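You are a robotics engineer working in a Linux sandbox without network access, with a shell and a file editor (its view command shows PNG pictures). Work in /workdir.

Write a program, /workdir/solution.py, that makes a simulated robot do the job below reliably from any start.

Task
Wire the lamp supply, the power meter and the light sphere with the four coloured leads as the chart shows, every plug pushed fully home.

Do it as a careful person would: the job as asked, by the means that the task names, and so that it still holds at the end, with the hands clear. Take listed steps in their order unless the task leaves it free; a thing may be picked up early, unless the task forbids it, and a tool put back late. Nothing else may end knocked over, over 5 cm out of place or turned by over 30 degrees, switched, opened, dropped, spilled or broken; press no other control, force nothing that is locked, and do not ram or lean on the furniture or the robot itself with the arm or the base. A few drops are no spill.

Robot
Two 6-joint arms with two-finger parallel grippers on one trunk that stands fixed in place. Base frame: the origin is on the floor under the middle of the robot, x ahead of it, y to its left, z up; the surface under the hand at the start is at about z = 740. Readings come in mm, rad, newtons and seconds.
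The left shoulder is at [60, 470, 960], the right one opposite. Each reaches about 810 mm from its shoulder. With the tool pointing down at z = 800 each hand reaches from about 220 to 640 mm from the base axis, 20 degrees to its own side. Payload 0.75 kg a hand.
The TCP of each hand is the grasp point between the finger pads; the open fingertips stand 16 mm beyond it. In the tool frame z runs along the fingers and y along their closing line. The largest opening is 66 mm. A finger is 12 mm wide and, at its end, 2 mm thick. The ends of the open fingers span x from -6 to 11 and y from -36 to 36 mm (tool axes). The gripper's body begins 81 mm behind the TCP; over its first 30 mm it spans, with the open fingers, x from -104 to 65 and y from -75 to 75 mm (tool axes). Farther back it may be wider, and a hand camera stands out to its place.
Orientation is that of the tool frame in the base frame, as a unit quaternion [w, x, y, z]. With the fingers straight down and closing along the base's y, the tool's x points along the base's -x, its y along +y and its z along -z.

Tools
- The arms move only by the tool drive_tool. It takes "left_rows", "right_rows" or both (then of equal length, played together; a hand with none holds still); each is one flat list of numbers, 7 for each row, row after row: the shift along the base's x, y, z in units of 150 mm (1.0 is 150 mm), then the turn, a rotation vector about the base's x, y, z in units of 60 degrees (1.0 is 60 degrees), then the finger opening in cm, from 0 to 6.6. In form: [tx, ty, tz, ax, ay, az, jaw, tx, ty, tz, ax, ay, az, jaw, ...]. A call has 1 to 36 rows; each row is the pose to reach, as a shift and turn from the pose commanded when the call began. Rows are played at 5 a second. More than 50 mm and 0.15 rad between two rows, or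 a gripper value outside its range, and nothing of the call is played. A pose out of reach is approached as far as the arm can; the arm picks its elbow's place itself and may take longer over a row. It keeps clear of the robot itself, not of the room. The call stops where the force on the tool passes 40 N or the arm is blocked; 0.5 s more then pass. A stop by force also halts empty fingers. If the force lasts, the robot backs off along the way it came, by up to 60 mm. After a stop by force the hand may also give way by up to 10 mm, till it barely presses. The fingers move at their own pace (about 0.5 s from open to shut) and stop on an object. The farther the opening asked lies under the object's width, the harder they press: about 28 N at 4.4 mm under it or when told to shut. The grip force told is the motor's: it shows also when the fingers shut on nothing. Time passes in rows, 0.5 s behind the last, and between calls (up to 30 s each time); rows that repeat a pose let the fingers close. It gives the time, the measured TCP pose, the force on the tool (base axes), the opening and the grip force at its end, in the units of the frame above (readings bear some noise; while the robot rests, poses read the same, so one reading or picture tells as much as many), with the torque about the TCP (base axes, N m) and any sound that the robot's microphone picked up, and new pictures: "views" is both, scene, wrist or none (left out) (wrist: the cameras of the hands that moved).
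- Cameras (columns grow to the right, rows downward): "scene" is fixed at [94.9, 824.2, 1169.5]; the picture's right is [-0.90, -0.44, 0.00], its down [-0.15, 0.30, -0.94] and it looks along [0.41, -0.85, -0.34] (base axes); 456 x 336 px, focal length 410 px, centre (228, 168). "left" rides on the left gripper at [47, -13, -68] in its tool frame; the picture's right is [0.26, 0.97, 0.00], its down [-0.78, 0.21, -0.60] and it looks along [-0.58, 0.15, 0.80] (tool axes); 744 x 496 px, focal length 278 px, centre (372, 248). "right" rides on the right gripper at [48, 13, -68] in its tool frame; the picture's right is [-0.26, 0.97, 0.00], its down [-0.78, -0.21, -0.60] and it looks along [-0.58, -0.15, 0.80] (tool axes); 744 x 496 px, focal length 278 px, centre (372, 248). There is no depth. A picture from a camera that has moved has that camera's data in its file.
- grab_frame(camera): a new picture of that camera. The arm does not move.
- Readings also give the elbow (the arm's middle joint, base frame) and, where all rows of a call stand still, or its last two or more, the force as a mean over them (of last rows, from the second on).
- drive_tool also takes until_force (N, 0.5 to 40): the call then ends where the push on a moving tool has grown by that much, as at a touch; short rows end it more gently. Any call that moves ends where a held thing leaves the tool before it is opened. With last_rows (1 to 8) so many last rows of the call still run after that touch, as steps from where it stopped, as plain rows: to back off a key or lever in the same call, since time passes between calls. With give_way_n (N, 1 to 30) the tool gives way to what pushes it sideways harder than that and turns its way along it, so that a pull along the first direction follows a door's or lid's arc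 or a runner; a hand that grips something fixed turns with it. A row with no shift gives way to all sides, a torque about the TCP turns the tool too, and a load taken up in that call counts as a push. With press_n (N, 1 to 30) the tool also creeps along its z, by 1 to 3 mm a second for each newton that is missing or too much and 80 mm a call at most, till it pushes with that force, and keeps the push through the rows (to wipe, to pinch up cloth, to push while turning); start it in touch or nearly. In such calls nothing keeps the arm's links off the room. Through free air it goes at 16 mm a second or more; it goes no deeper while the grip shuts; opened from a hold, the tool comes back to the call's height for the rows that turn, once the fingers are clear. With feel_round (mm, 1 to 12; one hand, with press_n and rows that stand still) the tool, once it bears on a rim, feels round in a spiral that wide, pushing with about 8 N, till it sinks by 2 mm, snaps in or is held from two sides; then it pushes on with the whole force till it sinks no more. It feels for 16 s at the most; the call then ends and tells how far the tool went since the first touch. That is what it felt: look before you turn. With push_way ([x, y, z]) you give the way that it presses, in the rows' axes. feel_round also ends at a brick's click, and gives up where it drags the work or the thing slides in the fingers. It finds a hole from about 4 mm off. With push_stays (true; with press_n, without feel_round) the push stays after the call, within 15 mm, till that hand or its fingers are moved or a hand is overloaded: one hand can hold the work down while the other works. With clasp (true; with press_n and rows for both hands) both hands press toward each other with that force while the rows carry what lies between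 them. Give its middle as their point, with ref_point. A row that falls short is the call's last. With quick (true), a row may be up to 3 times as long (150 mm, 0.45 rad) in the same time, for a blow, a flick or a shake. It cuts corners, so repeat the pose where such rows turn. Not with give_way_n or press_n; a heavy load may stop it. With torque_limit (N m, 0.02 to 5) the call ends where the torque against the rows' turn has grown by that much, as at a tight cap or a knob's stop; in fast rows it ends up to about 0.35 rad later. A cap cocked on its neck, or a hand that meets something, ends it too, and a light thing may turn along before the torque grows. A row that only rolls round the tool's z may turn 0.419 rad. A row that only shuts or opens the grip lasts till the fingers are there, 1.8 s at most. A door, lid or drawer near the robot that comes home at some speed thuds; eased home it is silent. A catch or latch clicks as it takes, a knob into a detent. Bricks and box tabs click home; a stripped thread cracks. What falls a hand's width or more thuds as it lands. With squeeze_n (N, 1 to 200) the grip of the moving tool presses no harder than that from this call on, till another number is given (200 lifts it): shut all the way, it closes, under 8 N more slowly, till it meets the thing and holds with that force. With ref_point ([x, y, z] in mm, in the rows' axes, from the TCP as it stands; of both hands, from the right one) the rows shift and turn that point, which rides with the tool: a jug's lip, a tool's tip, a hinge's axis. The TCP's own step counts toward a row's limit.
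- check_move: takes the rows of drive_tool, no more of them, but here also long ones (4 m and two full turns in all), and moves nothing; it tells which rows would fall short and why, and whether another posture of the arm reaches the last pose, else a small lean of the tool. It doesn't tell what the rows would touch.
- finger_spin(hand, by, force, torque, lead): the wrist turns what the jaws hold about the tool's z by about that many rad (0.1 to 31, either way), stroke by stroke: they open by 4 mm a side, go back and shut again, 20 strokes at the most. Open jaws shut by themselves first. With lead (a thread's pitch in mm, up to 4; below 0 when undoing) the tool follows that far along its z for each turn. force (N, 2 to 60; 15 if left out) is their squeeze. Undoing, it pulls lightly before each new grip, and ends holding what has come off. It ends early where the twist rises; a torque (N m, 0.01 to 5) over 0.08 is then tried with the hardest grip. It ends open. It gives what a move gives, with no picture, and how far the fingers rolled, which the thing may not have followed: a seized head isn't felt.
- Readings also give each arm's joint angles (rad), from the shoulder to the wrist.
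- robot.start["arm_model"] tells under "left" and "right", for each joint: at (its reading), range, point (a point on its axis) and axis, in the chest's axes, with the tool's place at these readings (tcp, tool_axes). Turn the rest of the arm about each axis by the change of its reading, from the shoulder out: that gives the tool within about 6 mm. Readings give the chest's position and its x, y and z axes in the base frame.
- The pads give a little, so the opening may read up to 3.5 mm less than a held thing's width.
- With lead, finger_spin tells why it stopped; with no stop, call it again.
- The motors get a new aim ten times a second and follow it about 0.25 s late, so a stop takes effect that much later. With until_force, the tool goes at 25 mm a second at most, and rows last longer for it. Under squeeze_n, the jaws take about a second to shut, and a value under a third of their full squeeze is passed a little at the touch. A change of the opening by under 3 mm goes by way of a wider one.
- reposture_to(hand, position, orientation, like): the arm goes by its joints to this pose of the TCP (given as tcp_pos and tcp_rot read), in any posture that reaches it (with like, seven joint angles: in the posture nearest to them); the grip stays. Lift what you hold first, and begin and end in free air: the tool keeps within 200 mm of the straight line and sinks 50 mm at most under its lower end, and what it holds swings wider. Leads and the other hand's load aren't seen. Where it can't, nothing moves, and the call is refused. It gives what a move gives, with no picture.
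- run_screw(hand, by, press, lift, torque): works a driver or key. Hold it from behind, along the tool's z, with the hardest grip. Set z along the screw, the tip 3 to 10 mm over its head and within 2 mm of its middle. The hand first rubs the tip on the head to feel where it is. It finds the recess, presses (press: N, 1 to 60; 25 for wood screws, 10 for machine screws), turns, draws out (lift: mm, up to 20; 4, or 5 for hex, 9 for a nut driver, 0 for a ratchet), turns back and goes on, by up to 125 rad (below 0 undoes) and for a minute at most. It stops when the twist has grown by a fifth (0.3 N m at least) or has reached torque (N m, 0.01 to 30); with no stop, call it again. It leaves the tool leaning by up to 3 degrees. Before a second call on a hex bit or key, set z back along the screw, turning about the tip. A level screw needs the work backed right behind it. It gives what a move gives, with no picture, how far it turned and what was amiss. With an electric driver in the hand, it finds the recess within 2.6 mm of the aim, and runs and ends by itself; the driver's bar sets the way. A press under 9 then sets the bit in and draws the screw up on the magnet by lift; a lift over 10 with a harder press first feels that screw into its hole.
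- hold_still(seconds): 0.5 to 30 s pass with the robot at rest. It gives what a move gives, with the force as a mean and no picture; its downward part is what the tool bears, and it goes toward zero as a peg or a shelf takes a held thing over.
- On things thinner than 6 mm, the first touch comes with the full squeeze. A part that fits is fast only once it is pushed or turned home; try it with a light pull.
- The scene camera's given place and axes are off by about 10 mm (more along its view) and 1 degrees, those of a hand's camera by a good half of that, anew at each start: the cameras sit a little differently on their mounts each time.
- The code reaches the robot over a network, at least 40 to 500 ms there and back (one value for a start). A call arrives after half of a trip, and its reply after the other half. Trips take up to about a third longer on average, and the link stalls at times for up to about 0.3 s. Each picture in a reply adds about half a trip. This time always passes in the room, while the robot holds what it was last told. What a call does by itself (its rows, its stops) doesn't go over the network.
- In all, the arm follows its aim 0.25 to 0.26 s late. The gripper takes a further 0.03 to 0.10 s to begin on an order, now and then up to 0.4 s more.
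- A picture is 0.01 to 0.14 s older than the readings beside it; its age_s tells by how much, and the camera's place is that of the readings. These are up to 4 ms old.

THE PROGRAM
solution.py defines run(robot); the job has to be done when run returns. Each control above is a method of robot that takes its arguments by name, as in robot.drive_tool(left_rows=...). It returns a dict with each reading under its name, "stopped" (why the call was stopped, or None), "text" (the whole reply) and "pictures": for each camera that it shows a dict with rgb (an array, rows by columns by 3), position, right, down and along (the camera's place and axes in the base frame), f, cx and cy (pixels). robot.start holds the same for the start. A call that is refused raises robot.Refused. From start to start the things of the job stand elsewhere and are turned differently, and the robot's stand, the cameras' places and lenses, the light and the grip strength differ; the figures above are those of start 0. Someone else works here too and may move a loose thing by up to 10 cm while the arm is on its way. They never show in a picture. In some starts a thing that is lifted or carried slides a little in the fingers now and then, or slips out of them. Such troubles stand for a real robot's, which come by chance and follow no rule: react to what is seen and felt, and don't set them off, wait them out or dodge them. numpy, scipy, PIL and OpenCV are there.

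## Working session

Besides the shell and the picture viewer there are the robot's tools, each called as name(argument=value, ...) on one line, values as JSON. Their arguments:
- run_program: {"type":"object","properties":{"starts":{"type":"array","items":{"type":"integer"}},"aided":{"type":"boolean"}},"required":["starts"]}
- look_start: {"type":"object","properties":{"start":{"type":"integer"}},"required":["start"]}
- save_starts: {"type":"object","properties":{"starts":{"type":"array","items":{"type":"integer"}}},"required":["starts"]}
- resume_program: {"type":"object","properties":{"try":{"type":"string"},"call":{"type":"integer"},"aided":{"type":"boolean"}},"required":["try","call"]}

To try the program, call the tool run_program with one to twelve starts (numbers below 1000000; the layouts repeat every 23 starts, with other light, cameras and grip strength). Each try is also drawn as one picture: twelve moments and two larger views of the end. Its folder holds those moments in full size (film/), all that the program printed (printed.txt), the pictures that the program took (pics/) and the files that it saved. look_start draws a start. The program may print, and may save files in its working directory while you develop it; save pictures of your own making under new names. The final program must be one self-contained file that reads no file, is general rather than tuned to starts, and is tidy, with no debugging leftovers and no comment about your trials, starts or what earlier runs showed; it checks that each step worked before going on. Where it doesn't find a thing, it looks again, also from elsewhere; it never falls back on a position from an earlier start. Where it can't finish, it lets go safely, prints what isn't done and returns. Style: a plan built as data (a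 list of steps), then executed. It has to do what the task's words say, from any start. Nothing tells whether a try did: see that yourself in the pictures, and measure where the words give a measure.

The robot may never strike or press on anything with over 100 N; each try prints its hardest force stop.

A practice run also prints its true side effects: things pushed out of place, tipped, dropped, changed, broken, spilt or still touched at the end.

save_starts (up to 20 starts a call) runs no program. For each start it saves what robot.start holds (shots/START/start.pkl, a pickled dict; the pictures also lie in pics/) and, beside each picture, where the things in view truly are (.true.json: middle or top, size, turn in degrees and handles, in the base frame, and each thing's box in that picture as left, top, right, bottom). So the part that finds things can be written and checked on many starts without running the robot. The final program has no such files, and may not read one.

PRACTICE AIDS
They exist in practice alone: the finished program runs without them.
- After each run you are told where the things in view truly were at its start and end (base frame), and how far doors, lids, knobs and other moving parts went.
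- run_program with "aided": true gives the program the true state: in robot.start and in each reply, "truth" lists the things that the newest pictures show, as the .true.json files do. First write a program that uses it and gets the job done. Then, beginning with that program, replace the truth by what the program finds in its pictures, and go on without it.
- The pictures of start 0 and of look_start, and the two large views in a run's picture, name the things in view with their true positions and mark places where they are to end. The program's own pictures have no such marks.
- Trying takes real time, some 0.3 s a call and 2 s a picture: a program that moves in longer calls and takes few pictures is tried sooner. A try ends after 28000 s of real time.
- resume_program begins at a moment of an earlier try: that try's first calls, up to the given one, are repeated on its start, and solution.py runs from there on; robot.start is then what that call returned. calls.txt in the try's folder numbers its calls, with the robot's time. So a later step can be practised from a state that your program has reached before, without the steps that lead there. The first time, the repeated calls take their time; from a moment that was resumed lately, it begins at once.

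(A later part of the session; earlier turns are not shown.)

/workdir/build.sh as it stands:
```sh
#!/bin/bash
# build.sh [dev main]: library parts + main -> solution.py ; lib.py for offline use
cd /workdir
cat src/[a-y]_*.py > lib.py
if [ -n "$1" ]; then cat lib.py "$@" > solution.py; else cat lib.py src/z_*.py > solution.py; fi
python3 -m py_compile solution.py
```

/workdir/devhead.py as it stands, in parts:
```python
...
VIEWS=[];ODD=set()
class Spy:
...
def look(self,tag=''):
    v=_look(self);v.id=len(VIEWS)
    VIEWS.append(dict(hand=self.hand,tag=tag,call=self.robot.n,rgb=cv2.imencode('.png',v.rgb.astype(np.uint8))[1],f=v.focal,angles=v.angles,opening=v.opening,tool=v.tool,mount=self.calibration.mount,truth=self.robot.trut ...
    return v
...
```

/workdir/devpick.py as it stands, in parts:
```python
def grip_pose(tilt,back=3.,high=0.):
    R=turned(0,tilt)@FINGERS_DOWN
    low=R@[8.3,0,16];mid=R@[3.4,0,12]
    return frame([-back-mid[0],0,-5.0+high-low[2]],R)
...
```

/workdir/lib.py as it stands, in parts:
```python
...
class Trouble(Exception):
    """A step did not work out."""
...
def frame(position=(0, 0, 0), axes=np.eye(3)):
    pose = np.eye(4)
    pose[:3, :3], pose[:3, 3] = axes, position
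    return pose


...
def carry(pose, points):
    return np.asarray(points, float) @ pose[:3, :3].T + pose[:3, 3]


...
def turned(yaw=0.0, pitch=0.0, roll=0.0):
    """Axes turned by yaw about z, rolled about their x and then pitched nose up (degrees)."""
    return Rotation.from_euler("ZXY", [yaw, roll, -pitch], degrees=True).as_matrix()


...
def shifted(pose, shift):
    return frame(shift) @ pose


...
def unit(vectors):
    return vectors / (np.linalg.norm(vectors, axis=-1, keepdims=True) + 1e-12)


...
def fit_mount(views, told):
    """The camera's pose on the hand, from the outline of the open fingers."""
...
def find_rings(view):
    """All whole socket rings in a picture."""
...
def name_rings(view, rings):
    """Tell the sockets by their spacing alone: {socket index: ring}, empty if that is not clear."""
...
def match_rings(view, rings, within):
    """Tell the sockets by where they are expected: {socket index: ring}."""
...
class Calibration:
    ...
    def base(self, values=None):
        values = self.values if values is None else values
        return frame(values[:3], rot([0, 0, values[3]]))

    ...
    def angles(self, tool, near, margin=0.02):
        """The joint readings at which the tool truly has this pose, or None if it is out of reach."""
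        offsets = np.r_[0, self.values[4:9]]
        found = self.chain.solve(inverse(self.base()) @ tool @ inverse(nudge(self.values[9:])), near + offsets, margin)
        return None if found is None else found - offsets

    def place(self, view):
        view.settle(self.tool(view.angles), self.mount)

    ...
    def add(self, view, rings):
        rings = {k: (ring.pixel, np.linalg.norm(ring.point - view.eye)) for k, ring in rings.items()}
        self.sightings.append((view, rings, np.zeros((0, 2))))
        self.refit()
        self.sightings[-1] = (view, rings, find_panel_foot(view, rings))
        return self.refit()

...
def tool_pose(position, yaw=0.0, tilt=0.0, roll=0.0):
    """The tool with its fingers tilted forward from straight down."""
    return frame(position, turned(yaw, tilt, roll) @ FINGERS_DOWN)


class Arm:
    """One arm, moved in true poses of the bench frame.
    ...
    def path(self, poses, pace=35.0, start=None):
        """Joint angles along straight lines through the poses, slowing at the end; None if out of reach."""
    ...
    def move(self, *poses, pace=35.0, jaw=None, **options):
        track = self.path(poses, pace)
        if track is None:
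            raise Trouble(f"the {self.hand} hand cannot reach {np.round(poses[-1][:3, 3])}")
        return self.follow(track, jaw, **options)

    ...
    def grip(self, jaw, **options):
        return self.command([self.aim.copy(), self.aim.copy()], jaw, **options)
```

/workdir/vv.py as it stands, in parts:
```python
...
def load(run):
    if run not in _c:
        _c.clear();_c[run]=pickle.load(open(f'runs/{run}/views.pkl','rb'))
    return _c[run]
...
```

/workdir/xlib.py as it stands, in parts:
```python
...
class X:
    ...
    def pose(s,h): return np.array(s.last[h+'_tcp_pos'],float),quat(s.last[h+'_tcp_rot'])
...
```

```bash
cd /workdir && cut -c1-230 runs/007_start0/printed.txt | grep -v '^ *$' | tail -n +6
```

```text
red [(np.float64(1.0), '[-95.6 149.3   5.3] yaw -2.6 up -0.7 roll -0.2'), (np.float64(1.0), '[-102.3   19.2    6.7] yaw -1.5 up 0.7 roll -2.6')]
 plug 4 0.95 [-96.8 148.8   6.2] yaw -2.3 up 1.1 roll 2.3 tool err [-4.5  3.2 -2.4]
 plug 5 1.0 [-96.5 148.1   6.9] yaw -2.1 up 1.8 roll 3.0 tool err [-1.5 -0.8  0.3]
 down err [-2.2 -1.1  1.3] [-3.   4.2  3.9]
 plug 6 [-95.9 148.6   5.7] yaw -2.2 up 2.1 roll 5.2 (np.float64(1.0), np.float64(1.0)) in grip [ 3.1  1.9 -2.3] yaw 0.6 up 2.1 roll 5.5
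 width 11.9 [-3.6  4.7  3. ]
  lift 7 call 18 slip [-1.9  0.   1.6  0.3 -3.  -1.2] tip [-75.8 145.5  49.3] F [ 4.2 -5.  -5.9]
  gap20 8 call 20 slip [-0.1 -0.1  0.2  0.1  0.2 -0. ] tip [-20.9 264.6  47. ] F [-5.6  3.3  0.9]
  gap4 9 call 22 slip [ 0.1  0.  -0.1  0.2 -0.1 -0. ] tip [ -4.1 264.7  44.7] F [-5.9  3.3  0.4]
     ring [  0.  265.4  43.5] [ -1.2 265.2  44.2] err [ 0.1  0.7 -1.2] [-36.1 264.9  44.6] yaw -0.3 up 0.2 roll 0.2
  gap4 10 call 24 slip [-0.   0.   0.   0.2  0.3  0.1] tip [ -4.4 264.8  43.6] F [-5.6  3.3  1.5]
     ring [  0.  265.2  43.5] [ -2.  265.   44.8] err [ 0.4  0.4 -0.1] [-36.4 264.8  43.9] yaw 0.1 up -0.5 roll -0.1
  start [-4.   0.1  0.1] lead [ -1.5  17.6  -9.1 -10.    3.3  11.8]
  in [-0.8 -1.1 -3.7] dF [-8.5  1.6  2.6]
  in 11 call 26 slip [-0.1 -0.   0.   0.1 -0.1  0. ] tip [ -1.3 264.   39.6] F [-14.1   4.9   4.1]
  F4 12 call 30 slip [ 0.1  0.  -0.1  0.2 -0.2  0. ] tip [ -1.2 263.9  39.3] F [-10.3   2.8   2. ]
  push 4 dF [-4.7 -0.5  0.5] tool [-1.9 -1.6  4.4 -0.4  0.8 -0. ] [-33.2 263.7  39.9] yaw 0.4 up -1.0 roll 0.5 [([476.0, 264.0, 781.0], -88.0, 85)] []
  F8 13 call 34 slip [ 0.1 -0.   0.   0.   0.3  0. ] tip [ -1.1 263.9  39. ] F [-11.8   0.7   0.1]
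  push 8 dF [-6.2 -2.6 -1.4] tool [-2.  -1.5  4.5 -0.4  0.7  0.1] [-33.1 263.7  39.7] yaw 0.3 up -1.3 roll 0.6 [([476.0, 264.0, 781.0], -88.0, 86)] []
  F12 14 call 38 slip [-0.1 -0.   0.1 -0.2  0.2  0.1] tip [ -0.9 263.9  39.1] F [-15.    1.1   1. ]
  push 12 dF [-9.4 -2.2 -0.5] tool [-2.1 -1.6  4.6 -0.5  0.6  0.2] [-32.9 263.8  39.9] yaw 0.2 up -1.4 roll 0.6 [([476.0, 264.0, 781.0], -89.0, 85)] []
  F16 15 call 42 slip [-0.   0.  -0.1  0.2 -0.1  0.2] tip [ -0.9 263.7  38.9] F [-22.1   2.9  -0.4]
  push 16 dF [-16.5  -0.4  -1.9] tool [-2.1 -1.7  4.7 -0.4  0.8  0.3] [-32.9 263.6  39.7] yaw 0.3 up -1.5 roll 0.6 [([476.0, 264.0, 781.0], -89.0, 85)] []
  F20 16 call 46 slip [-0.2 -0.   0.1 -0.2  0.6  0.1] tip [ -0.8 263.7  39. ] F [-25.4   2.2   2.5]
  push 20 dF [-19.8  -1.1   1. ] tool [-2.5 -1.9  5.1 -0.5  0.6 -0. ] [-32.8 263.3  40.1] yaw 0.7 up -2.0 roll 0.4 [([476.0, 263.0, 781.0], -88.0, 85)] []
  F24 17 call 50 slip [ 0.1  0.  -0.2  0.2 -0.   0.3] tip [ -0.8 263.7  38.8] F [-28.8   2.1   1.8]
  push 24 dF [-23.2  -1.2   0.3] tool [-2.7 -2.1  5.  -0.4  0.7  0.3] [-32.8 263.4  39.9] yaw 0.6 up -2.0 roll 0.7 [([476.0, 263.0, 782.0], -88.0, 85)] []
  F28 18 call 54 slip [-0.7  0.1 -0.2 -0.1  1.4  0.1] tip [ -0.1 263.6  38.4] F [-29.4   1.2   2.3]
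  push 28 dF [-23.8  -2.1   0.8] tool [-3.6 -2.2  4.7 -0.3  0.4  0.2] [-32.1 263.1  40.1] yaw 0.9 up -3.1 roll 0.4 [([476.0, 263.0, 782.0], -88.0, 84)] []
  F32 19 call 58 slip [-1.6  0.1 -0.4  0.   2.4 -0.2] tip [  0.3 263.7  38.1] F [-31.5   1.8   1.2]
  push 32 dF [-25.9  -1.5  -0.3] tool [-6.  -2.   4.7 -0.2 -0.   0.2] [-31.5 263.3  41. ] yaw 0.7 up -5.1 roll 0.4 [([476.0, 263.0, 783.0], -88.0, 81)] []
  relax 20 call 61 slip [-0.4 -0.1  0.2  0.2  1.3  0.1] tip [ -0.9 264.   37.8] F [ 2.4 -1.9 -2.2]
  open 21 call 63 slip [-0.2  0.   0.   0.   0.1 -0.1] tip [ -1.5 263.8  37.5] F [ 3.6 -2.9 -2.2]
[]
red [(np.float64(1.0), '[-97.6  24.1   5. ] yaw -49.0 up -0.7 roll -1.3')]
 plug 24 0.76 [-92.5  19.8   3.3] yaw -49.4 up -0.4 roll 5.6 tool err [-0.5  2.6 -3.5]
 plug 25 0.95 [-98.2  24.9   7.3] yaw -49.0 up 3.0 roll 2.8 tool err [ 1.   0.4 -2. ]
 down err [ 1.4  2.4 -0.6] [ 0.9  1.  11.2]
 plug 26 [-97.3  23.9   6.6] yaw -48.8 up 3.0 roll 3.1 (np.float64(1.0), np.float64(1.0)) in grip [ 1.8 -2.8  0. ] yaw 0.3 up 3.2 roll 2.8
 width 11.9 [ 0.3 -1.6  7.7]
  lift 27 call 76 slip [-0.9 -0.   0.6  0.2  0.1 -1. ] tip [-91.1   2.1  42. ] F [ 5.4 -6.1 -5.5]
  gap20 28 call 78 slip [-0.3 -0.1  0.2  0.2  0.1 -0.3] tip [-18.9  86.8  42.9] F [-4.7  7.7  1.1]
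  gap4 29 call 80 slip [-0.  -0.   0.1  0.3  0.5  0.2] tip [-3.9 86.7 42.7] F [-6.   7.6  1.5]
     ring [ 0.  84.8 45. ] [-1.8 84.6 46. ] err [-0.1 -2.   2.3] [-35.9  86.6  43.1] yaw 0.3 up -0.7 roll 1.5
  gap4 30 call 82 slip [-0.  -0.1  0.2  0.4  0.7  0.1] tip [-2.7 82.4 45.4] F [-5.9  7.4  1.2]
     ring [ 0.  85.  44.8] [-2.  84.7 45.9] err [-1.3  2.6 -0.7] [-34.7  82.4  45.5] yaw 0.0 up -0.2 roll 1.0
  gap4 31 call 84 slip [-0.2 -0.   0.2  0.2  0.6  0.2] tip [-5.5 84.9 44.1] F [-5.5  7.6  0.7]
     ring [ 0.  84.8 45. ] [-0.9 84.7 45.5] err [ 1.5 -0.1  0.9] [-37.5  84.8  44.4] yaw 0.3 up -0.6 roll 0.8
  gap4 32 call 86 slip [-0.1 -0.   0.1  0.2  0.1  0. ] tip [-3.8 85.1 44.9] F [-6.3  7.8  1.3]
     ring [ 0.  85.1 44.8] [-1.7 84.9 45.7] err [-0.2  0.1 -0.1] [-35.8  85.   44.9] yaw 0.0 up -0.2 roll 0.6
  test (1, 0) before [-3.3  0.8  0. ] after [-0.3 -1.1 -0.4] dF [-5.   3.2  3. ]
  test(1, 0) 33 call 89 slip [-0.1  0.   0.1  0.2 -0.1  0.4] tip [-0.8 84.1 44.6] F [-11.2   9.6   4.4]
  test (-1, 0) before [-3.2 -2.4  4.2] after [-1.4 -6.3  0.8] dF [-4.3  2.7 -0.5]
  test(-1, 0) 34 call 93 slip [-0.1 -0.   0.1  0.1  0.2  0.1] tip [-1.9 78.8 45.6] F [-10.9  10.1   2.3]
  test (0, 1) before [-2.5 -0.6  5.3] after [-1.3 -3.7  3.6] dF [-4.9  2.5  0.6]
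  test(0, 1) 35 call 97 slip [ 0.   0.  -0.   0.   0.1  0.1] tip [-1.4 81.4 48.1] F [-10.9   9.5   1.7]
  test (0, -1) before [-2.5 -0.2  3.2] after [ 3.3 -0.8  1.5] dF [-1.5  2.2  1.9]
  test(0, -1) 36 call 101 slip [ 0.  -0.   0.  -0.   0.1 -0. ] tip [ 2.9 84.1 46.1] F [-8.4  9.1  2.9]
  test (1.8, 0) before [-2.4  0.8  4.6] after [-0.6 -1.1  2.8] dF [-1.8  0.1 -0.2]
  test(1.8, 0) 37 call 105 slip [-0.   0.  -0.   0.  -0.2 -0. ] tip [-1.2 83.9 47.5] F [-7.9  7.9  0.9]
  test (-1.8, 0) before [-3.1 -3.   4.4] after [-1.4 -6.5  1.7] dF [-7.1  2.9 -0.2]
  test(-1.8, 0) 38 call 109 slip [-0.   0.   0.   0.1 -0.1  0.1] tip [-1.6 79.  46.6] F [-12.1  10.2   2.1]
  test (0, 1.8) before [-3.7 -0.5  6.7] after [-1.1 -4.3  4.3] dF [-5.7  3.4  3. ]
  test(0, 1.8) 39 call 113 slip [ 0.3  0.  -0.3 -0.  -0.6 -0.1] tip [-1.1 80.8 49. ] F [-11.9  10.8   3.5]
  test (0, -1.8) before [-3.  -1.7  2.8] after [ 3.  -0.9  1.3] dF [-1.5  1.1  0.7]
  test(0, -1.8) 40 call 117 slip [-0.  -0.   0.1 -0.1  0.6  0.1] tip [ 2.9 84.1 46. ] F [-7.7  9.   1.8]
  test (2.6, 0) before [-4.   1.4  4.4] after [ 1.5 -0.8  1.6] dF [-2.   0.4 -2. ]
  test(2.6, 0) 41 call 121 slip [-0.1  0.   0.1 -0.1 -0.   0.1] tip [ 0.9 84.4 46.3] F [-8.2  7.6 -0.5]
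  test (-2.6, 0) before [-3.7 -2.8  4.6] after [-1.2 -7.2  1.7] dF [-5.4  2.7  1.1]
  test(-2.6, 0) 42 call 125 slip [ 0.1  0.  -0.1  0.  -0.5 -0.1] tip [-1.7 78.  46.7] F [-10.8  10.3   2.6]
  test (0, 2.6) before [-2.8 -1.1  6.7] after [-0.9 -4.3  4.7] dF [-4.2  2.2  1.3]
  test(0, 2.6) 43 call 129 slip [-0.1 -0.   0.1  0.   0.3 -0. ] tip [-1.5 80.8 49.4] F [-10.1   8.7   2.3]
  test (0, -2.6) before [-3.2 -0.4  1.6] after [ 3.5 -1.   1.5] dF [-2.3  0.8  1.9]
  test(0, -2.6) 44 call 133 slip [ 0.   0.  -0.  -0.   0.2  0. ] tip [ 2.9 84.1 46. ] F [-8.3  8.3  3.8]
  start [-3.7 -0.2  3.6] lead [-3.6 15.4 -9.7  2.5  6.  -3.4]
  in [ 2.9 -0.8  1.4] dF [-2.2  2.2  0.1]
  in 45 call 137 slip [ 0.   0.  -0.   0.  -0.1  0. ] tip [ 2.7 84.2 46.1] F [-8.2  9.2  1.1]
  F4 46 call 141 slip [-0.  -0.   0.1  0.   0.1  0. ] tip [ 4.2 84.2 46.2] F [-10.3   8.    0.8]
  push 4 dF [-4.3  1.  -0.2] tool [-6.7 -0.7  5.4 -0.3  0.3  0.1] [-27.8  84.2  46.4] yaw -0.0 up -0.3 roll 0.3 [([482.0, 85.0, 785.0], -89.0, 89)] []
  F8 47 call 145 slip [-0.2 -0.   0.1  0.2  0.3 -0. ] tip [ 7.5 84.3 45.8] F [-9.   3.6 -1.8]
  push 8 dF [-3.  -3.4 -2.8] tool [-9.8 -0.2  7.  -0.2  0.1  0.4] [-24.5  84.6  45.9] yaw -0.5 up -0.3 roll 0.6 [([485.0, 85.0, 785.0], -90.0, 89)] []
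  F12 48 call 149 slip [-0.1 -0.1  0.1 -0.2  0.5 -0. ] tip [10.  84.1 45.4] F [-15.6   6.5  -2.1]
  push 12 dF [-9.6 -0.5 -3.1] tool [-12.1  -0.5   8.2  -0.4   0.3   0.7] [-22.   84.4  45.9] yaw -0.5 up -1.0 roll 0.7 [([488.0, 85.0, 785.0], -90.0, 89)] []
  F16 49 call 153 slip [-0.3 -0.1  0.3  0.1  1.3 -0.1] tip [12.6 83.8 45. ] F [-15.4   2.8  -3.7]
  push 16 dF [-9.4 -4.2 -4.7] tool [-14.5  -0.3   9.3  -0.3   0.    0.7] [-19.4  84.2  46.3] yaw -0.7 up -2.2 roll 0.5 [([490.0, 85.0, 786.0], -90.0, 89)] []
      call 154 stopped: None {'heard': 'snap'}
  F20 50 call 157 slip [-0.1 -0.  -0.1  0.1  0.3 -0.2] tip [14.6 83.9 44.9] F [-19.7   2.8  -2.4]
  push 20 dF [-13.7  -4.2  -3.4] tool [-16.4  -0.5  10.3  -0.2  -0.1   0.6] [-17.3  84.4  46.3] yaw -0.8 up -2.4 roll 0.5 [([492.0, 85.0, 786.0], -90.0, 88)] []
  F24 51 call 161 slip [-0.2 -0.   0.2 -0.   0.5  0.2] tip [14.3 83.6 44.6] F [-29.8   8.5  -0.6]
  push 24 dF [-23.8   1.5  -1.6] tool [-16.5  -0.8  10.4  -0.3   0.2   0.6] [-17.6  83.9  46.3] yaw -0.6 up -3.0 roll 0.6 [([492.0, 85.0, 786.0], -90.0, 88)] []
      call 162 stopped: stopped in row 2 (left hand): the arm was blocked; the commanded pose is now the measured one {'stopped in row 2 (left hand)': 'the arm was blocked; the commanded pose is now the measured one'}
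  F28 52 call 163 slip [-0.   0.  -0.1  0.1 -0.4  0.2] tip [14.1 84.5 45.7] F [-2.   2.7  2. ]
  push 28 dF [ 4.  -4.3  1. ] tool [-16.7  -0.4   9.7  -0.2   0.    0.3] [-17.9  84.7  47.1] yaw -0.2 up -2.6 roll 0.6 [([492.0, 85.0, 786.0], -90.0, 89)] []
  relax 53 call 166 slip [ 0.1  0.  -0.1 -0.  -0.4 -0.1] tip [14.1 84.5 45.8] F [-1.5  0.9  1.6]
  open 54 call 168 slip [ 0.8  0.4 -1.4  0.5 -1.2  0.5] tip [15.4 84.8 45. ] F [-4.4  5.3  0.9]
[([492.0, 85.0, 785.0], -90.0, 89)]
```

```bash
cd /workdir
python3 vv.py 007_start0 6 1.75 32 33 36 37 45 50 54 55 10 11 19 24; python3 -c "
import pickle,numpy as np
s=pickle.load(open('shots/0/start.pkl','rb'))
print(np.round(s['arm_model']['left']['range'],2).tolist());print(np.round(s['arm_model']['right']['range'],2).tolist())
import json,glob
for i in range(23):
    T={}
    for f in glob.glob(f'shots/{i}/pics/*.true.json'):
        d=json.load(open(f))
        for t in (d if isinstance(d,list) else d['things']): T[(t['name'],tuple(t['centre']))]=t
    print(i,' '.join(f\"{n.split()[0][:3]}({c[0]:.0f},{c[1]:.0f},{t['yaw']+90:.0f})\" for (n,c),t in sorted(T.items()) if 'lead' not in n))
"
```

```text
[[-3.05, 3.05], [-1.82, 1.22], [0.0, 0.0], [0.03, 3.11], [-3.05, 3.05], [-1.83, 2.2], [-3.05, 3.05]]
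[[-3.05, 3.05], [-1.82, 1.22], [0.0, 0.0], [0.03, 3.11], [-3.05, 3.05], [-1.83, 2.2], [-3.05, 3.05]]
0 bla(473,244,-23) bla(524,363,-23) blu(427,-54,12) blu(454,-182,12) red(406,19,-2) red(412,149,-2) yel(356,-115,9) yel(370,-246,8)
1 bla(387,247,-26) bla(444,363,-26) blu(502,-106,-1) blu(504,24,-1) red(495,-9,-6) red(510,121,-6) yel(424,-187,-21) yel(470,-66,-20)
2 bla(403,308,15) bla(436,182,15) blu(348,-101,-3) blu(356,29,-3) red(332,-40,-29) red(394,74,-29) wir(776,111,-18) yel(359,-186,24) yel(411,-306,24)
3 bla(408,368,24) bla(461,249,24) blu(459,45,11) blu(484,-82,11) red(407,-13,-2) red(413,117,-3) yel(445,-345,-6) yel(458,-215,-6)
4 bla(426,50,-14) bla(459,176,-15) blu(447,-201,-6) blu(461,-72,-6) red(427,-7,-2) red(433,123,-3) yel(401,-253,13) yel(430,-379,13)
5 bla(374,218,-22) bla(423,338,-22) blu(342,-45,28) blu(403,-159,25) red(391,34,-12) red(418,161,-12) wir(774,54,-18) yel(339,-340,-33) yel(409,-230,-33)
6 bla(366,9,-9) bla(387,137,-9) blu(388,-129,16) blu(425,-254,16) red(375,-72,6) red(389,-201,5) yel(388,-466,-7) yel(404,-337,-7)
7 bla(339,155,-1) bla(342,285,-1) blu(425,114,1) blu(427,-16,1) red(475,64,-2) red(479,194,-2) yel(431,-200,12) yel(457,-328,12)
8 bla(517,436,3) bla(523,306,3) blu(411,127,7) blu(427,-2,7) red(477,69,7) red(493,-61,7) yel(479,-314,-21) yel(525,-193,-21)
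9 bla(400,304,-28) bla(460,419,-28) blu(398,129,6) blu(404,-3,4) red(401,79,-29) red(463,194,-28) yel(372,-163,39) yel(453,-264,39)
10 bla(367,344,19) bla(409,221,19) blu(401,-170,-22) blu(440,-35,-16) red(387,25,-6) red(400,154,-6) yel(439,-117,14) yel(470,-243,14)
11 bla(375,205,14) bla(406,78,14) blu(451,-244,-1) blu(454,-114,-1) red(383,-172,-31) red(448,-56,-30) yel(423,-342,5) yel(436,-471,5)
12 bla(354,242,-3) bla(359,372,-3) blu(349,-52,18) blu(414,-178,13) red(345,164,12) red(371,37,12) yel(369,-231,-20) yel(410,-107,-18)
13 bla(414,378,5) bla(425,248,5) blu(510,99,3) blu(516,-31,3) red(410,-10,-4) red(420,120,-4) yel(465,-194,22) yel(513,-314,22)
14 bla(374,210,-19) bla(417,333,-19) blu(421,-21,21) blu(468,-142,21) red(364,-90,-13) red(393,37,-13) yel(428,-256,29) yel(492,-369,29)
15 bla(332,181,-11) bla(356,309,-11) blu(438,-131,-11) blu(463,-3,-11) red(360,71,6) red(375,-59,5) yel(349,-219,16) yel(385,-344,16)
16 bla(410,269,-24) bla(464,388,-24) blu(342,-143,-31) blu(410,-32,-30) red(326,152,22) red(349,19,15) yel(349,-205,1) yel(351,-335,1)
17 bla(366,75,-7) bla(382,204,-7) blu(405,-250,-10) blu(429,-122,-10) red(390,-72,-26) red(447,45,-26) yel(398,-322,-6) yel(412,-193,-7)
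18 bla(363,216,-8) bla(381,345,-8) blu(374,-30,-7) blu(391,99,-7) red(336,158,5) red(348,28,5) yel(393,-367,-3) yel(400,-237,-3)
19 bla(477,289,11) bla(502,161,11) blu(411,-95,-4) blu(420,35,-4) red(476,-3,14) red(508,-129,14) yel(375,-381,-30) yel(440,-268,-30)
20 bla(360,226,4) bla(368,96,4) blu(325,-245,-23) blu(375,-125,-23) red(415,-74,-20) red(459,48,-20) yel(407,-340,11) yel(431,-468,11)
21 bla(404,141,-4) bla(413,271,-4) blu(364,-27,-3) blu(368,103,-2) red(440,-56,-4) red(450,73,-4) yel(326,-239,-6) yel(340,-109,-6)
22 bla(323,335,18) bla(363,211,18) blu(396,3,9) blu(417,-125,9) red(334,-63,-19) red(373,61,-18) yel(321,-325,-19) yel(364,-203,-19)
```

View /workdir/tmp/m.png

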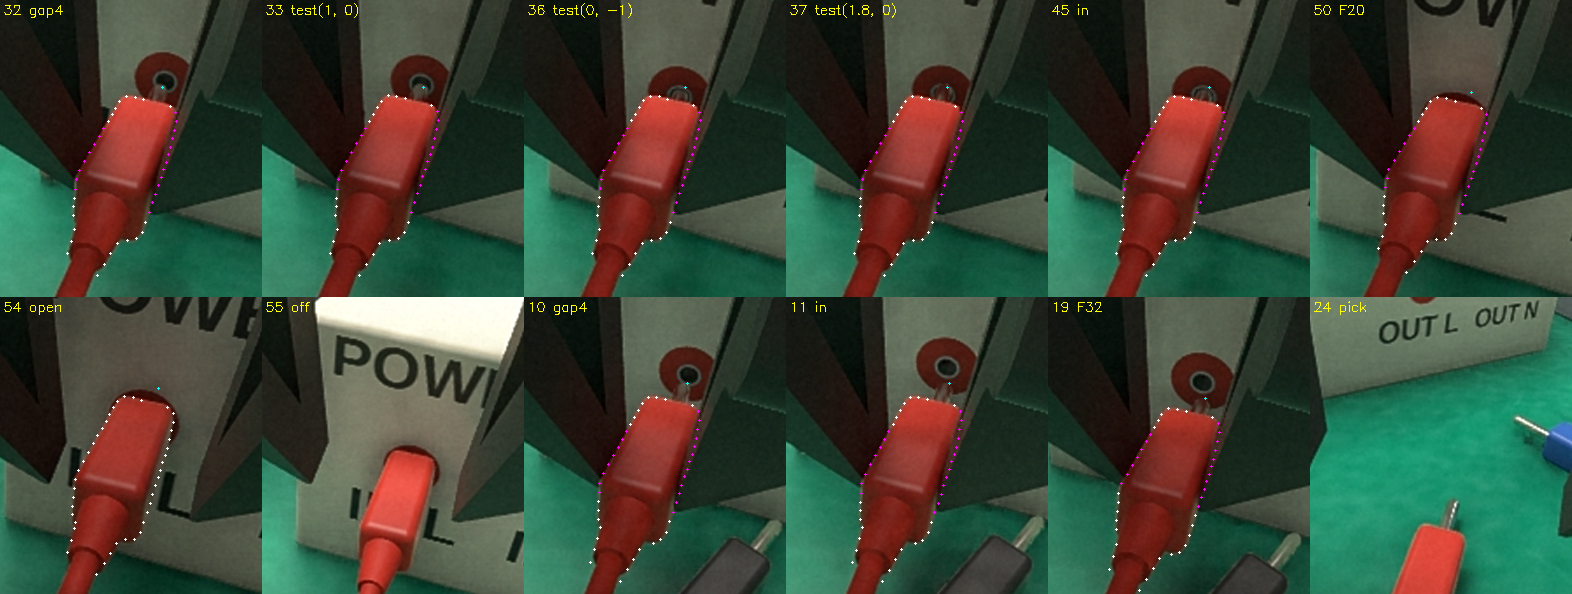

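```bash
cd /workdir && cat > dev4.py <<'EOF'
def within_reach(a,pose):
    home=carry(a.calibration.base(),[300,a.side*300,0])
    for share in np.arange(0,1,0.08):
        p=shifted(pose,(home-pose[:3,3])*[share,share,0])
        if a.calibration.angles(p,a.angles,0.05) is not None and a.path([p]): return p
def gaze(a,point,distance,tilt,yaw=0):
    R=tool_pose((0,0,0),yaw,tilt)
    return shifted(R,point-carry(R,a.told_mount[:3,3]+distance*unit(np.array([-0.22,0.05*a.side,1]))))
def survey(a):
    V=[];cal=a.calibration
    for k,(p,yaw,tilt) in enumerate([((330,130,900),0,42),((-150,90,120),-15,25),((-130,220,110),15,30),((-160,170,190),0,0),((-190,280,200),0,10),((-190,60,200),-10,5)]):
        if k==0: a.move(cal.base()@tool_pose((p[0],a.side*p[1],p[2]),yaw,tilt))
        else: a.move(within_reach(a,tool_pose((p[0],a.side*p[1],p[2]),a.side*yaw,tilt)))
        v=a.look('cal');V.append(v)
        if k in(0,3): cal.mount=fit_mount(V,a.told_mount);v.clear=None;cal.place(v)
        R=find_rings(v);m=name_rings(v,R) if k==0 else match_rings(v,R,25)
        print(a.hand,'cal',sorted(m),round(cal.add(v,m),2) if m else None)
        if k==0 and not m: raise Trouble('no rings')
    for v in V:
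        cal.place(v);VIEWS[v.id].update(tool=v.tool,mount=cal.mount,base=cal.base())
    print('BASE',a.hand,cal.values[:3],cal.values[3:9]*1000)
def run(robot):
    robot=Spy(robot);T={}
    try:
        A=Arm(robot,'left'),Arm(robot,'right')
        park=lambda a:a.move(a.calibration.base()@tool_pose((300,380*a.side,1000),0,10),jaw=66)
        park(A[1])
        for a in A:
            survey(a)
            for d in VIEWS:
                for t in d['truth']:
                    if 'plug' in t['name'] and all(np.linalg.norm(np.subtract(t['centre'],c))>8 for c in T): T[tuple(t['centre'])]=t
            for c,t in sorted(T.items(),key=lambda e:a.side*e[0][1]):
                if c[1]*a.side<0: continue
                p=a.calibration.base()@frame(c,turned(t['yaw']+90))
                if 'black' in t['name']:
                    a.move(within_reach(a,gaze(a,p[:3,3],200,25)),jaw=66);a.look('gaze')
                g=shifted(p@grip_pose(27),(0,0,35))
                if not a.path([shifted(g,(-10,0,20)),g]): print('no reach',t['name'],c);continue
                a.move(shifted(g,(-10,0,20)),g,jaw=40);a.look('hover '+t['name'])
            park(a)
            a.grip(0);print('GRIP',a.reply[a.hand+'_grasp_force'],a.opening);a.grip(66)
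    except Exception: traceback.print_exc()
    finally:
        pickle.dump(VIEWS,open('views.pkl','wb'));print(' '*3000)
EOF
./build.sh devhead.py devpick.py dev4.py
```

```text
(no output)
```

run_program(starts=[23,24,25,27,28,29,30,31,32,34,39,42], aided=true)

```text
start 23: the program ran to its end; ended at 62 s after 51 calls; force stops 0; side effects: none; picture: runs/008_start23/film.png
truly, at the start (base frame, mm): red lead middle [308.0, 88.0, 743.0]; red plug middle [412.0, 149.0, 746.0], turned -92.0 degrees; red plug middle [406.0, 19.0, 746.0], turned -92.0 degrees; black lead middle [406.0, 343.0, 743.0]; black plug middle [524.0, 363.0, 746.0], turned -113.0 degrees; black plug middle [473.0, 244.0, 746.0], turned -113.0 degrees; yellow lead middle [264.0, -194.0, 743.0]; yellow plug middle [356.0, -115.0, 747.0], turned -81.0 degrees; yellow plug middle [370.0, -246.0, 746.0], turned -82.0 degrees; blue lead middle [342.0, -139.0, 743.0]; blue plug middle [427.0, -54.0, 746.0], turned -78.0 degrees; blue plug middle [454.0, -182.0, 746.0], turned -78.0 degrees
truly, at the end (base frame, mm): red lead middle [308.0, 88.0, 743.0]; red plug middle [412.0, 149.0, 746.0], turned -92.0 degrees; red plug middle [406.0, 19.0, 746.0], turned -92.0 degrees; black lead middle [406.0, 343.0, 743.0]; black plug middle [524.0, 363.0, 746.0], turned -113.0 degrees; black plug middle [473.0, 244.0, 746.0], turned -113.0 degrees; yellow lead middle [264.0, -194.0, 743.0]; yellow plug middle [356.0, -115.0, 747.0], turned -81.0 degrees; yellow plug middle [370.0, -246.0, 746.0], turned -82.0 degrees; blue lead middle [342.0, -139.0, 743.0]; blue plug middle [427.0, -54.0, 746.0], turned -78.0 degrees; blue plug middle [454.0, -182.0, 746.0], turned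 -78.0 degrees

start 24: the program ran to its end; ended at 56 s after 30 calls; force stops 0; side effects: none; picture: runs/008_start24/film.png
truly, at the start (base frame, mm): red lead middle [402.0, 67.0, 744.0]; red plug middle [510.0, 121.0, 746.0], turned -96.0 degrees; red plug middle [495.0, -9.0, 746.0], turned -96.0 degrees; black lead middle [325.0, 349.0, 743.0]; black plug middle [444.0, 363.0, 746.0], turned -116.0 degrees; black plug middle [387.0, 247.0, 746.0], turned -116.0 degrees; yellow lead middle [353.0, -91.0, 744.0]; yellow plug middle [470.0, -66.0, 746.0], turned -110.0 degrees; yellow plug middle [424.0, -187.0, 746.0], turned -111.0 degrees; blue lead middle [402.0, -40.0, 743.0]; blue plug middle [504.0, 24.0, 746.0], turned -91.0 degrees; blue plug middle [502.0, -106.0, 746.0], turned -91.0 degrees
truly, at the end (base frame, mm): red lead middle [402.0, 67.0, 744.0]; red plug middle [510.0, 121.0, 746.0], turned -96.0 degrees; red plug middle [495.0, -9.0, 746.0], turned -96.0 degrees; black lead middle [325.0, 349.0, 743.0]; black plug middle [444.0, 363.0, 746.0], turned -116.0 degrees; black plug middle [387.0, 247.0, 746.0], turned -116.0 degrees; yellow lead middle [353.0, -91.0, 744.0]; yellow plug middle [470.0, -66.0, 746.0], turned -110.0 degrees; yellow plug middle [424.0, -187.0, 746.0], turned -111.0 degrees; blue lead middle [402.0, -40.0, 743.0]; blue plug middle [504.0, 24.0, 746.0], turned -91.0 degrees; blue plug middle [502.0, -106.0, 746.0], turned -91.0 degrees

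start 25: the program ran to its end; ended at 69 s after 51 calls; force stops 0; side effects: none; picture: runs/008_start25/film.png
truly, at the start (base frame, mm): red lead middle [275.0, 66.0, 744.0]; red plug middle [394.0, 74.0, 746.0], turned -119.0 degrees; red plug middle [332.0, -40.0, 746.0], turned -119.0 degrees; black lead middle [322.0, 220.0, 743.0]; black plug middle [403.0, 308.0, 746.0], turned -75.0 degrees; black plug middle [436.0, 182.0, 746.0], turned -75.0 degrees; yellow lead middle [293.0, -286.0, 743.0]; yellow plug middle [359.0, -186.0, 746.0], turned -66.0 degrees; yellow plug middle [411.0, -306.0, 746.0], turned -66.0 degrees; blue lead middle [252.0, -30.0, 743.0]; blue plug middle [356.0, 29.0, 746.0], turned -93.0 degrees; blue plug middle [348.0, -101.0, 746.0], turned -93.0 degrees
truly, at the end (base frame, mm): red lead middle [275.0, 66.0, 744.0]; red plug middle [394.0, 74.0, 746.0], turned -119.0 degrees; red plug middle [332.0, -40.0, 746.0], turned -119.0 degrees; black lead middle [322.0, 220.0, 743.0]; black plug middle [403.0, 308.0, 746.0], turned -75.0 degrees; black plug middle [436.0, 182.0, 746.0], turned -75.0 degrees; yellow lead middle [293.0, -286.0, 743.0]; yellow plug middle [359.0, -186.0, 746.0], turned -66.0 degrees; yellow plug middle [411.0, -306.0, 746.0], turned -66.0 degrees; blue lead middle [252.0, -30.0, 743.0]; blue plug middle [356.0, 29.0, 746.0], turned -93.0 degrees; blue plug middle [348.0, -101.0, 746.0], turned -93.0 degrees

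start 27: the program ran to its end; ended at 62 s after 51 calls; force stops 0; side effects: none; picture: runs/008_start27/film.png
truly, at the start (base frame, mm): red lead middle [329.0, 63.0, 744.0]; red plug middle [433.0, 123.0, 746.0], turned -93.0 degrees; red plug middle [427.0, -7.0, 746.0], turned -92.0 degrees; black lead middle [345.0, 138.0, 743.0]; black plug middle [459.0, 176.0, 746.0], turned -105.0 degrees; black plug middle [426.0, 50.0, 746.0], turned -104.0 degrees; yellow lead middle [317.0, -338.0, 743.0]; yellow plug middle [401.0, -253.0, 746.0], turned -77.0 degrees; yellow plug middle [430.0, -379.0, 746.0], turned -77.0 degrees; blue lead middle [354.0, -125.0, 743.0]; blue plug middle [461.0, -72.0, 746.0], turned -96.0 degrees; blue plug middle [447.0, -201.0, 746.0], turned -96.0 degrees
truly, at the end (base frame, mm): red lead middle [329.0, 63.0, 744.0]; red plug middle [433.0, 123.0, 746.0], turned -93.0 degrees; red plug middle [427.0, -7.0, 746.0], turned -92.0 degrees; black lead middle [345.0, 138.0, 743.0]; black plug middle [459.0, 176.0, 746.0], turned -105.0 degrees; black plug middle [426.0, 50.0, 746.0], turned -104.0 degrees; yellow lead middle [317.0, -338.0, 743.0]; yellow plug middle [401.0, -253.0, 746.0], turned -77.0 degrees; yellow plug middle [430.0, -379.0, 746.0], turned -77.0 degrees; blue lead middle [354.0, -125.0, 743.0]; blue plug middle [461.0, -72.0, 746.0], turned -96.0 degrees; blue plug middle [447.0, -201.0, 746.0], turned -96.0 degrees

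start 28: the program ran to its end; ended at 5 s after 3 calls; force stops 0; side effects: none; picture: runs/008_start28/film.png
truly, at the start (base frame, mm): red lead middle [306.0, 118.0, 743.0]; red plug middle [418.0, 161.0, 746.0], turned -102.0 degrees; red plug middle [391.0, 34.0, 746.0], turned -102.0 degrees; black lead middle [305.0, 316.0, 743.0]; black plug middle [423.0, 338.0, 746.0], turned -112.0 degrees; black plug middle [374.0, 218.0, 746.0], turned -112.0 degrees; yellow lead middle [290.0, -231.0, 744.0]; yellow plug middle [409.0, -230.0, 746.0], turned -123.0 degrees; yellow plug middle [339.0, -340.0, 746.0], turned -123.0 degrees; blue lead middle [282.0, -149.0, 744.0]; blue plug middle [342.0, -45.0, 746.0], turned -62.0 degrees; blue plug middle [403.0, -159.0, 747.0], turned -65.0 degrees
truly, at the end (base frame, mm): red lead middle [306.0, 118.0, 743.0]; red plug middle [418.0, 161.0, 746.0], turned -102.0 degrees; red plug middle [391.0, 34.0, 746.0], turned -102.0 degrees; black lead middle [305.0, 316.0, 743.0]; black plug middle [423.0, 338.0, 746.0], turned -112.0 degrees; black plug middle [374.0, 218.0, 746.0], turned -112.0 degrees; yellow lead middle [290.0, -231.0, 744.0]; yellow plug middle [409.0, -230.0, 746.0], turned -123.0 degrees; yellow plug middle [339.0, -340.0, 746.0], turned -123.0 degrees; blue lead middle [282.0, -149.0, 744.0]; blue plug middle [342.0, -45.0, 746.0], turned -62.0 degrees; blue plug middle [403.0, -159.0, 747.0], turned -65.0 degrees; wiring chart middle [774.0, 54.0, 903.0], turned -108.0 degrees

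start 29: the program ran to its end; ended at 62 s after 51 calls; force stops 0; side effects: none; picture: runs/008_start29/film.png
truly, at the start (base frame, mm): red lead middle [281.0, -146.0, 744.0]; red plug middle [375.0, -72.0, 746.0], turned -84.0 degrees; red plug middle [389.0, -201.0, 746.0], turned -85.0 degrees; black lead middle [277.0, 89.0, 743.0]; black plug middle [387.0, 137.0, 746.0], turned -99.0 degrees; black plug middle [366.0, 9.0, 746.0], turned -99.0 degrees; yellow lead middle [296.0, -389.0, 743.0]; yellow plug middle [404.0, -337.0, 746.0], turned -97.0 degrees; yellow plug middle [388.0, -466.0, 746.0], turned -97.0 degrees; blue lead middle [310.0, -219.0, 743.0]; blue plug middle [388.0, -129.0, 746.0], turned -74.0 degrees; blue plug middle [425.0, -254.0, 746.0], turned -74.0 degrees
truly, at the end (base frame, mm): red lead middle [281.0, -146.0, 744.0]; red plug middle [375.0, -72.0, 746.0], turned -84.0 degrees; red plug middle [389.0, -201.0, 746.0], turned -85.0 degrees; black lead middle [277.0, 89.0, 743.0]; black plug middle [387.0, 137.0, 746.0], turned -99.0 degrees; black plug middle [366.0, 9.0, 746.0], turned -99.0 degrees; yellow lead middle [296.0, -389.0, 743.0]; yellow plug middle [404.0, -337.0, 746.0], turned -97.0 degrees; yellow plug middle [388.0, -466.0, 746.0], turned -97.0 degrees; blue lead middle [310.0, -219.0, 743.0]; blue plug middle [388.0, -129.0, 746.0], turned -74.0 degrees; blue plug middle [425.0, -254.0, 746.0], turned -74.0 degrees

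start 30: the program ran to its end; ended at 68 s after 51 calls; force stops 0; side effects: none; picture: runs/008_start30/film.png
truly, at the start (base frame, mm): red lead middle [383.0, 136.0, 745.0]; red plug middle [479.0, 194.0, 746.0], turned -92.0 degrees; red plug middle [475.0, 64.0, 746.0], turned -92.0 degrees; black lead middle [240.0, 221.0, 741.0]; black plug middle [342.0, 285.0, 746.0], turned -91.0 degrees; black plug middle [339.0, 155.0, 746.0], turned -91.0 degrees; yellow lead middle [345.0, -284.0, 743.0]; yellow plug middle [431.0, -200.0, 746.0], turned -78.0 degrees; yellow plug middle [457.0, -328.0, 746.0], turned -78.0 degrees; blue lead middle [325.0, 48.0, 743.0]; blue plug middle [425.0, 114.0, 746.0], turned -89.0 degrees; blue plug middle [427.0, -16.0, 746.0], turned -89.0 degrees
truly, at the end (base frame, mm): red lead middle [383.0, 136.0, 745.0]; red plug middle [475.0, 64.0, 746.0], turned -92.0 degrees; black lead middle [240.0, 221.0, 741.0]; black plug middle [342.0, 285.0, 746.0], turned -91.0 degrees; black plug middle [339.0, 155.0, 746.0], turned -91.0 degrees; yellow lead middle [345.0, -284.0, 743.0]; yellow plug middle [431.0, -200.0, 746.0], turned -78.0 degrees; yellow plug middle [457.0, -328.0, 746.0], turned -78.0 degrees; blue lead middle [325.0, 48.0, 743.0]; blue plug middle [425.0, 114.0, 746.0], turned -89.0 degrees; blue plug middle [427.0, -16.0, 746.0], turned -89.0 degrees

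start 31: the program ran to its end; ended at 51 s after 30 calls; force stops 0; side effects: none; picture: runs/008_start31/film.png
truly, at the start (base frame, mm): red lead middle [385.0, -8.0, 743.0]; red plug middle [477.0, 68.0, 746.0], turned -83.0 degrees; red plug middle [493.0, -61.0, 746.0], turned -83.0 degrees; black lead middle [419.0, 366.0, 743.0]; black plug middle [517.0, 436.0, 746.0], turned -87.0 degrees; black plug middle [523.0, 306.0, 746.0], turned -87.0 degrees; yellow lead middle [408.0, -218.0, 743.0]; yellow plug middle [525.0, -193.0, 746.0], turned -111.0 degrees; yellow plug middle [479.0, -314.0, 746.0], turned -111.0 degrees; blue lead middle [319.0, 51.0, 744.0]; blue plug middle [411.0, 127.0, 746.0], turned -83.0 degrees; blue plug middle [427.0, -2.0, 747.0], turned -83.0 degrees
truly, at the end (base frame, mm): red lead middle [385.0, -8.0, 743.0]; red plug middle [477.0, 68.0, 746.0], turned -83.0 degrees; red plug middle [493.0, -61.0, 746.0], turned -83.0 degrees; black lead middle [419.0, 366.0, 743.0]; black plug middle [517.0, 436.0, 746.0], turned -87.0 degrees; black plug middle [523.0, 306.0, 746.0], turned -87.0 degrees; yellow lead middle [408.0, -218.0, 743.0]; yellow plug middle [525.0, -193.0, 746.0], turned -111.0 degrees; yellow plug middle [479.0, -314.0, 746.0], turned -111.0 degrees; blue lead middle [319.0, 51.0, 744.0]; blue plug middle [411.0, 127.0, 746.0], turned -83.0 degrees; blue plug middle [427.0, -2.0, 747.0], turned -83.0 degrees

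start 32: the program ran to its end; ended at 78 s after 51 calls; force stops 0; side effects: none; picture: runs/008_start32/film.png
truly, at the start (base frame, mm): red lead middle [343.0, 184.0, 743.0]; red plug middle [463.0, 194.0, 746.0], turned -118.0 degrees; red plug middle [401.0, 79.0, 746.0], turned -119.0 degrees; black lead middle [341.0, 408.0, 743.0]; black plug middle [400.0, 304.0, 746.0], turned -118.0 degrees; yellow lead middle [334.0, -277.0, 743.0]; yellow plug middle [372.0, -163.0, 746.0], turned -51.0 degrees; yellow plug middle [453.0, -264.0, 746.0], turned -51.0 degrees; blue lead middle [301.0, 55.0, 744.0]; blue plug middle [398.0, 129.0, 747.0], turned -84.0 degrees; blue plug middle [404.0, -3.0, 746.0], turned -86.0 degrees
truly, at the end (base frame, mm): red lead middle [343.0, 184.0, 743.0]; red plug middle [463.0, 194.0, 746.0], turned -118.0 degrees; red plug middle [401.0, 79.0, 746.0], turned -119.0 degrees; black lead middle [341.0, 408.0, 743.0]; black plug middle [460.0, 419.0, 746.0], turned -118.0 degrees; black plug middle [400.0, 304.0, 746.0], turned -118.0 degrees; yellow lead middle [334.0, -277.0, 743.0]; yellow plug middle [372.0, -163.0, 746.0], turned -51.0 degrees; yellow plug middle [453.0, -264.0, 746.0], turned -51.0 degrees; blue lead middle [301.0, 55.0, 744.0]; blue plug middle [398.0, 129.0, 747.0], turned -84.0 degrees; blue plug middle [404.0, -3.0, 746.0], turned -86.0 degrees

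start 34: the program ran to its end; ended at 65 s after 51 calls; force stops 0; side effects: none; picture: runs/008_start34/film.png
truly, at the start (base frame, mm): red lead middle [329.0, -64.0, 744.0]; red plug middle [448.0, -56.0, 746.0], turned -120.0 degrees; red plug middle [383.0, -172.0, 747.0], turned -121.0 degrees; black lead middle [292.0, 117.0, 743.0]; black plug middle [375.0, 205.0, 746.0], turned -76.0 degrees; black plug middle [406.0, 78.0, 746.0], turned -76.0 degrees; yellow lead middle [330.0, -416.0, 743.0]; yellow plug middle [423.0, -342.0, 746.0], turned -85.0 degrees; yellow plug middle [436.0, -471.0, 746.0], turned -85.0 degrees; blue lead middle [351.0, -177.0, 743.0]; blue plug middle [454.0, -114.0, 746.0], turned -91.0 degrees; blue plug middle [451.0, -244.0, 746.0], turned -91.0 degrees
truly, at the end (base frame, mm): red lead middle [329.0, -64.0, 744.0]; red plug middle [448.0, -56.0, 746.0], turned -120.0 degrees; red plug middle [383.0, -172.0, 747.0], turned -121.0 degrees; black lead middle [292.0, 117.0, 743.0]; black plug middle [375.0, 205.0, 746.0], turned -76.0 degrees; black plug middle [406.0, 78.0, 746.0], turned -76.0 degrees; yellow lead middle [330.0, -416.0, 743.0]; yellow plug middle [423.0, -342.0, 746.0], turned -85.0 degrees; yellow plug middle [436.0, -471.0, 746.0], turned -85.0 degrees; blue lead middle [351.0, -177.0, 743.0]; blue plug middle [454.0, -114.0, 746.0], turned -91.0 degrees; blue plug middle [451.0, -244.0, 746.0], turned -91.0 degrees

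start 39: the program ran to its end; ended at 71 s after 51 calls; force stops 0; side effects: none; picture: runs/008_start39/film.png
truly, at the start (base frame, mm): red lead middle [240.0, 59.0, 744.0]; red plug middle [326.0, 152.0, 746.0], turned -68.0 degrees; red plug middle [349.0, 19.0, 748.0], turned -75.0 degrees; black lead middle [346.0, 370.0, 743.0]; black plug middle [464.0, 388.0, 746.0], turned -114.0 degrees; black plug middle [410.0, 269.0, 746.0], turned -114.0 degrees; yellow lead middle [250.0, -271.0, 743.0]; yellow plug middle [349.0, -205.0, 746.0], turned -89.0 degrees; yellow plug middle [351.0, -335.0, 746.0], turned -89.0 degrees; blue lead middle [289.0, -36.0, 743.0]; blue plug middle [410.0, -32.0, 746.0], turned -120.0 degrees; blue plug middle [342.0, -143.0, 746.0], turned -121.0 degrees
truly, at the end (base frame, mm): red lead middle [240.0, 59.0, 744.0]; red plug middle [326.0, 152.0, 746.0], turned -68.0 degrees; red plug middle [349.0, 19.0, 748.0], turned -75.0 degrees; black lead middle [346.0, 370.0, 743.0]; black plug middle [464.0, 388.0, 746.0], turned -114.0 degrees; black plug middle [410.0, 269.0, 746.0], turned -114.0 degrees; yellow lead middle [250.0, -271.0, 743.0]; yellow plug middle [349.0, -205.0, 746.0], turned -89.0 degrees; yellow plug middle [351.0, -335.0, 746.0], turned -89.0 degrees; blue lead middle [289.0, -36.0, 743.0]; blue plug middle [410.0, -32.0, 746.0], turned -120.0 degrees; blue plug middle [342.0, -143.0, 746.0], turned -121.0 degrees

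start 42: the program ran to its end; ended at 70 s after 51 calls; force stops 0; side effects: none; picture: runs/008_start42/film.png
truly, at the start (base frame, mm): red lead middle [394.0, -91.0, 743.0]; red plug middle [476.0, -3.0, 746.0], turned -76.0 degrees; red plug middle [508.0, -129.0, 746.0], turned -76.0 degrees; black lead middle [390.0, 205.0, 743.0]; black plug middle [477.0, 289.0, 746.0], turned -79.0 degrees; black plug middle [502.0, 161.0, 746.0], turned -79.0 degrees; yellow lead middle [321.0, -275.0, 742.0]; yellow plug middle [440.0, -268.0, 746.0], turned -120.0 degrees; yellow plug middle [375.0, -381.0, 746.0], turned -120.0 degrees; blue lead middle [315.0, -22.0, 743.0]; blue plug middle [420.0, 35.0, 746.0], turned -94.0 degrees; blue plug middle [411.0, -95.0, 747.0], turned -94.0 degrees
truly, at the end (base frame, mm): red lead middle [394.0, -91.0, 743.0]; red plug middle [476.0, -3.0, 746.0], turned -76.0 degrees; red plug middle [508.0, -129.0, 746.0], turned -76.0 degrees; black lead middle [390.0, 205.0, 743.0]; black plug middle [477.0, 289.0, 746.0], turned -79.0 degrees; black plug middle [502.0, 161.0, 746.0], turned -79.0 degrees; yellow lead middle [321.0, -275.0, 742.0]; yellow plug middle [440.0, -268.0, 746.0], turned -120.0 degrees; yellow plug middle [375.0, -381.0, 746.0], turned -120.0 degrees; blue lead middle [315.0, -22.0, 743.0]; blue plug middle [420.0, 35.0, 746.0], turned -94.0 degrees; blue plug middle [411.0, -95.0, 747.0], turned -94.0 degrees
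```

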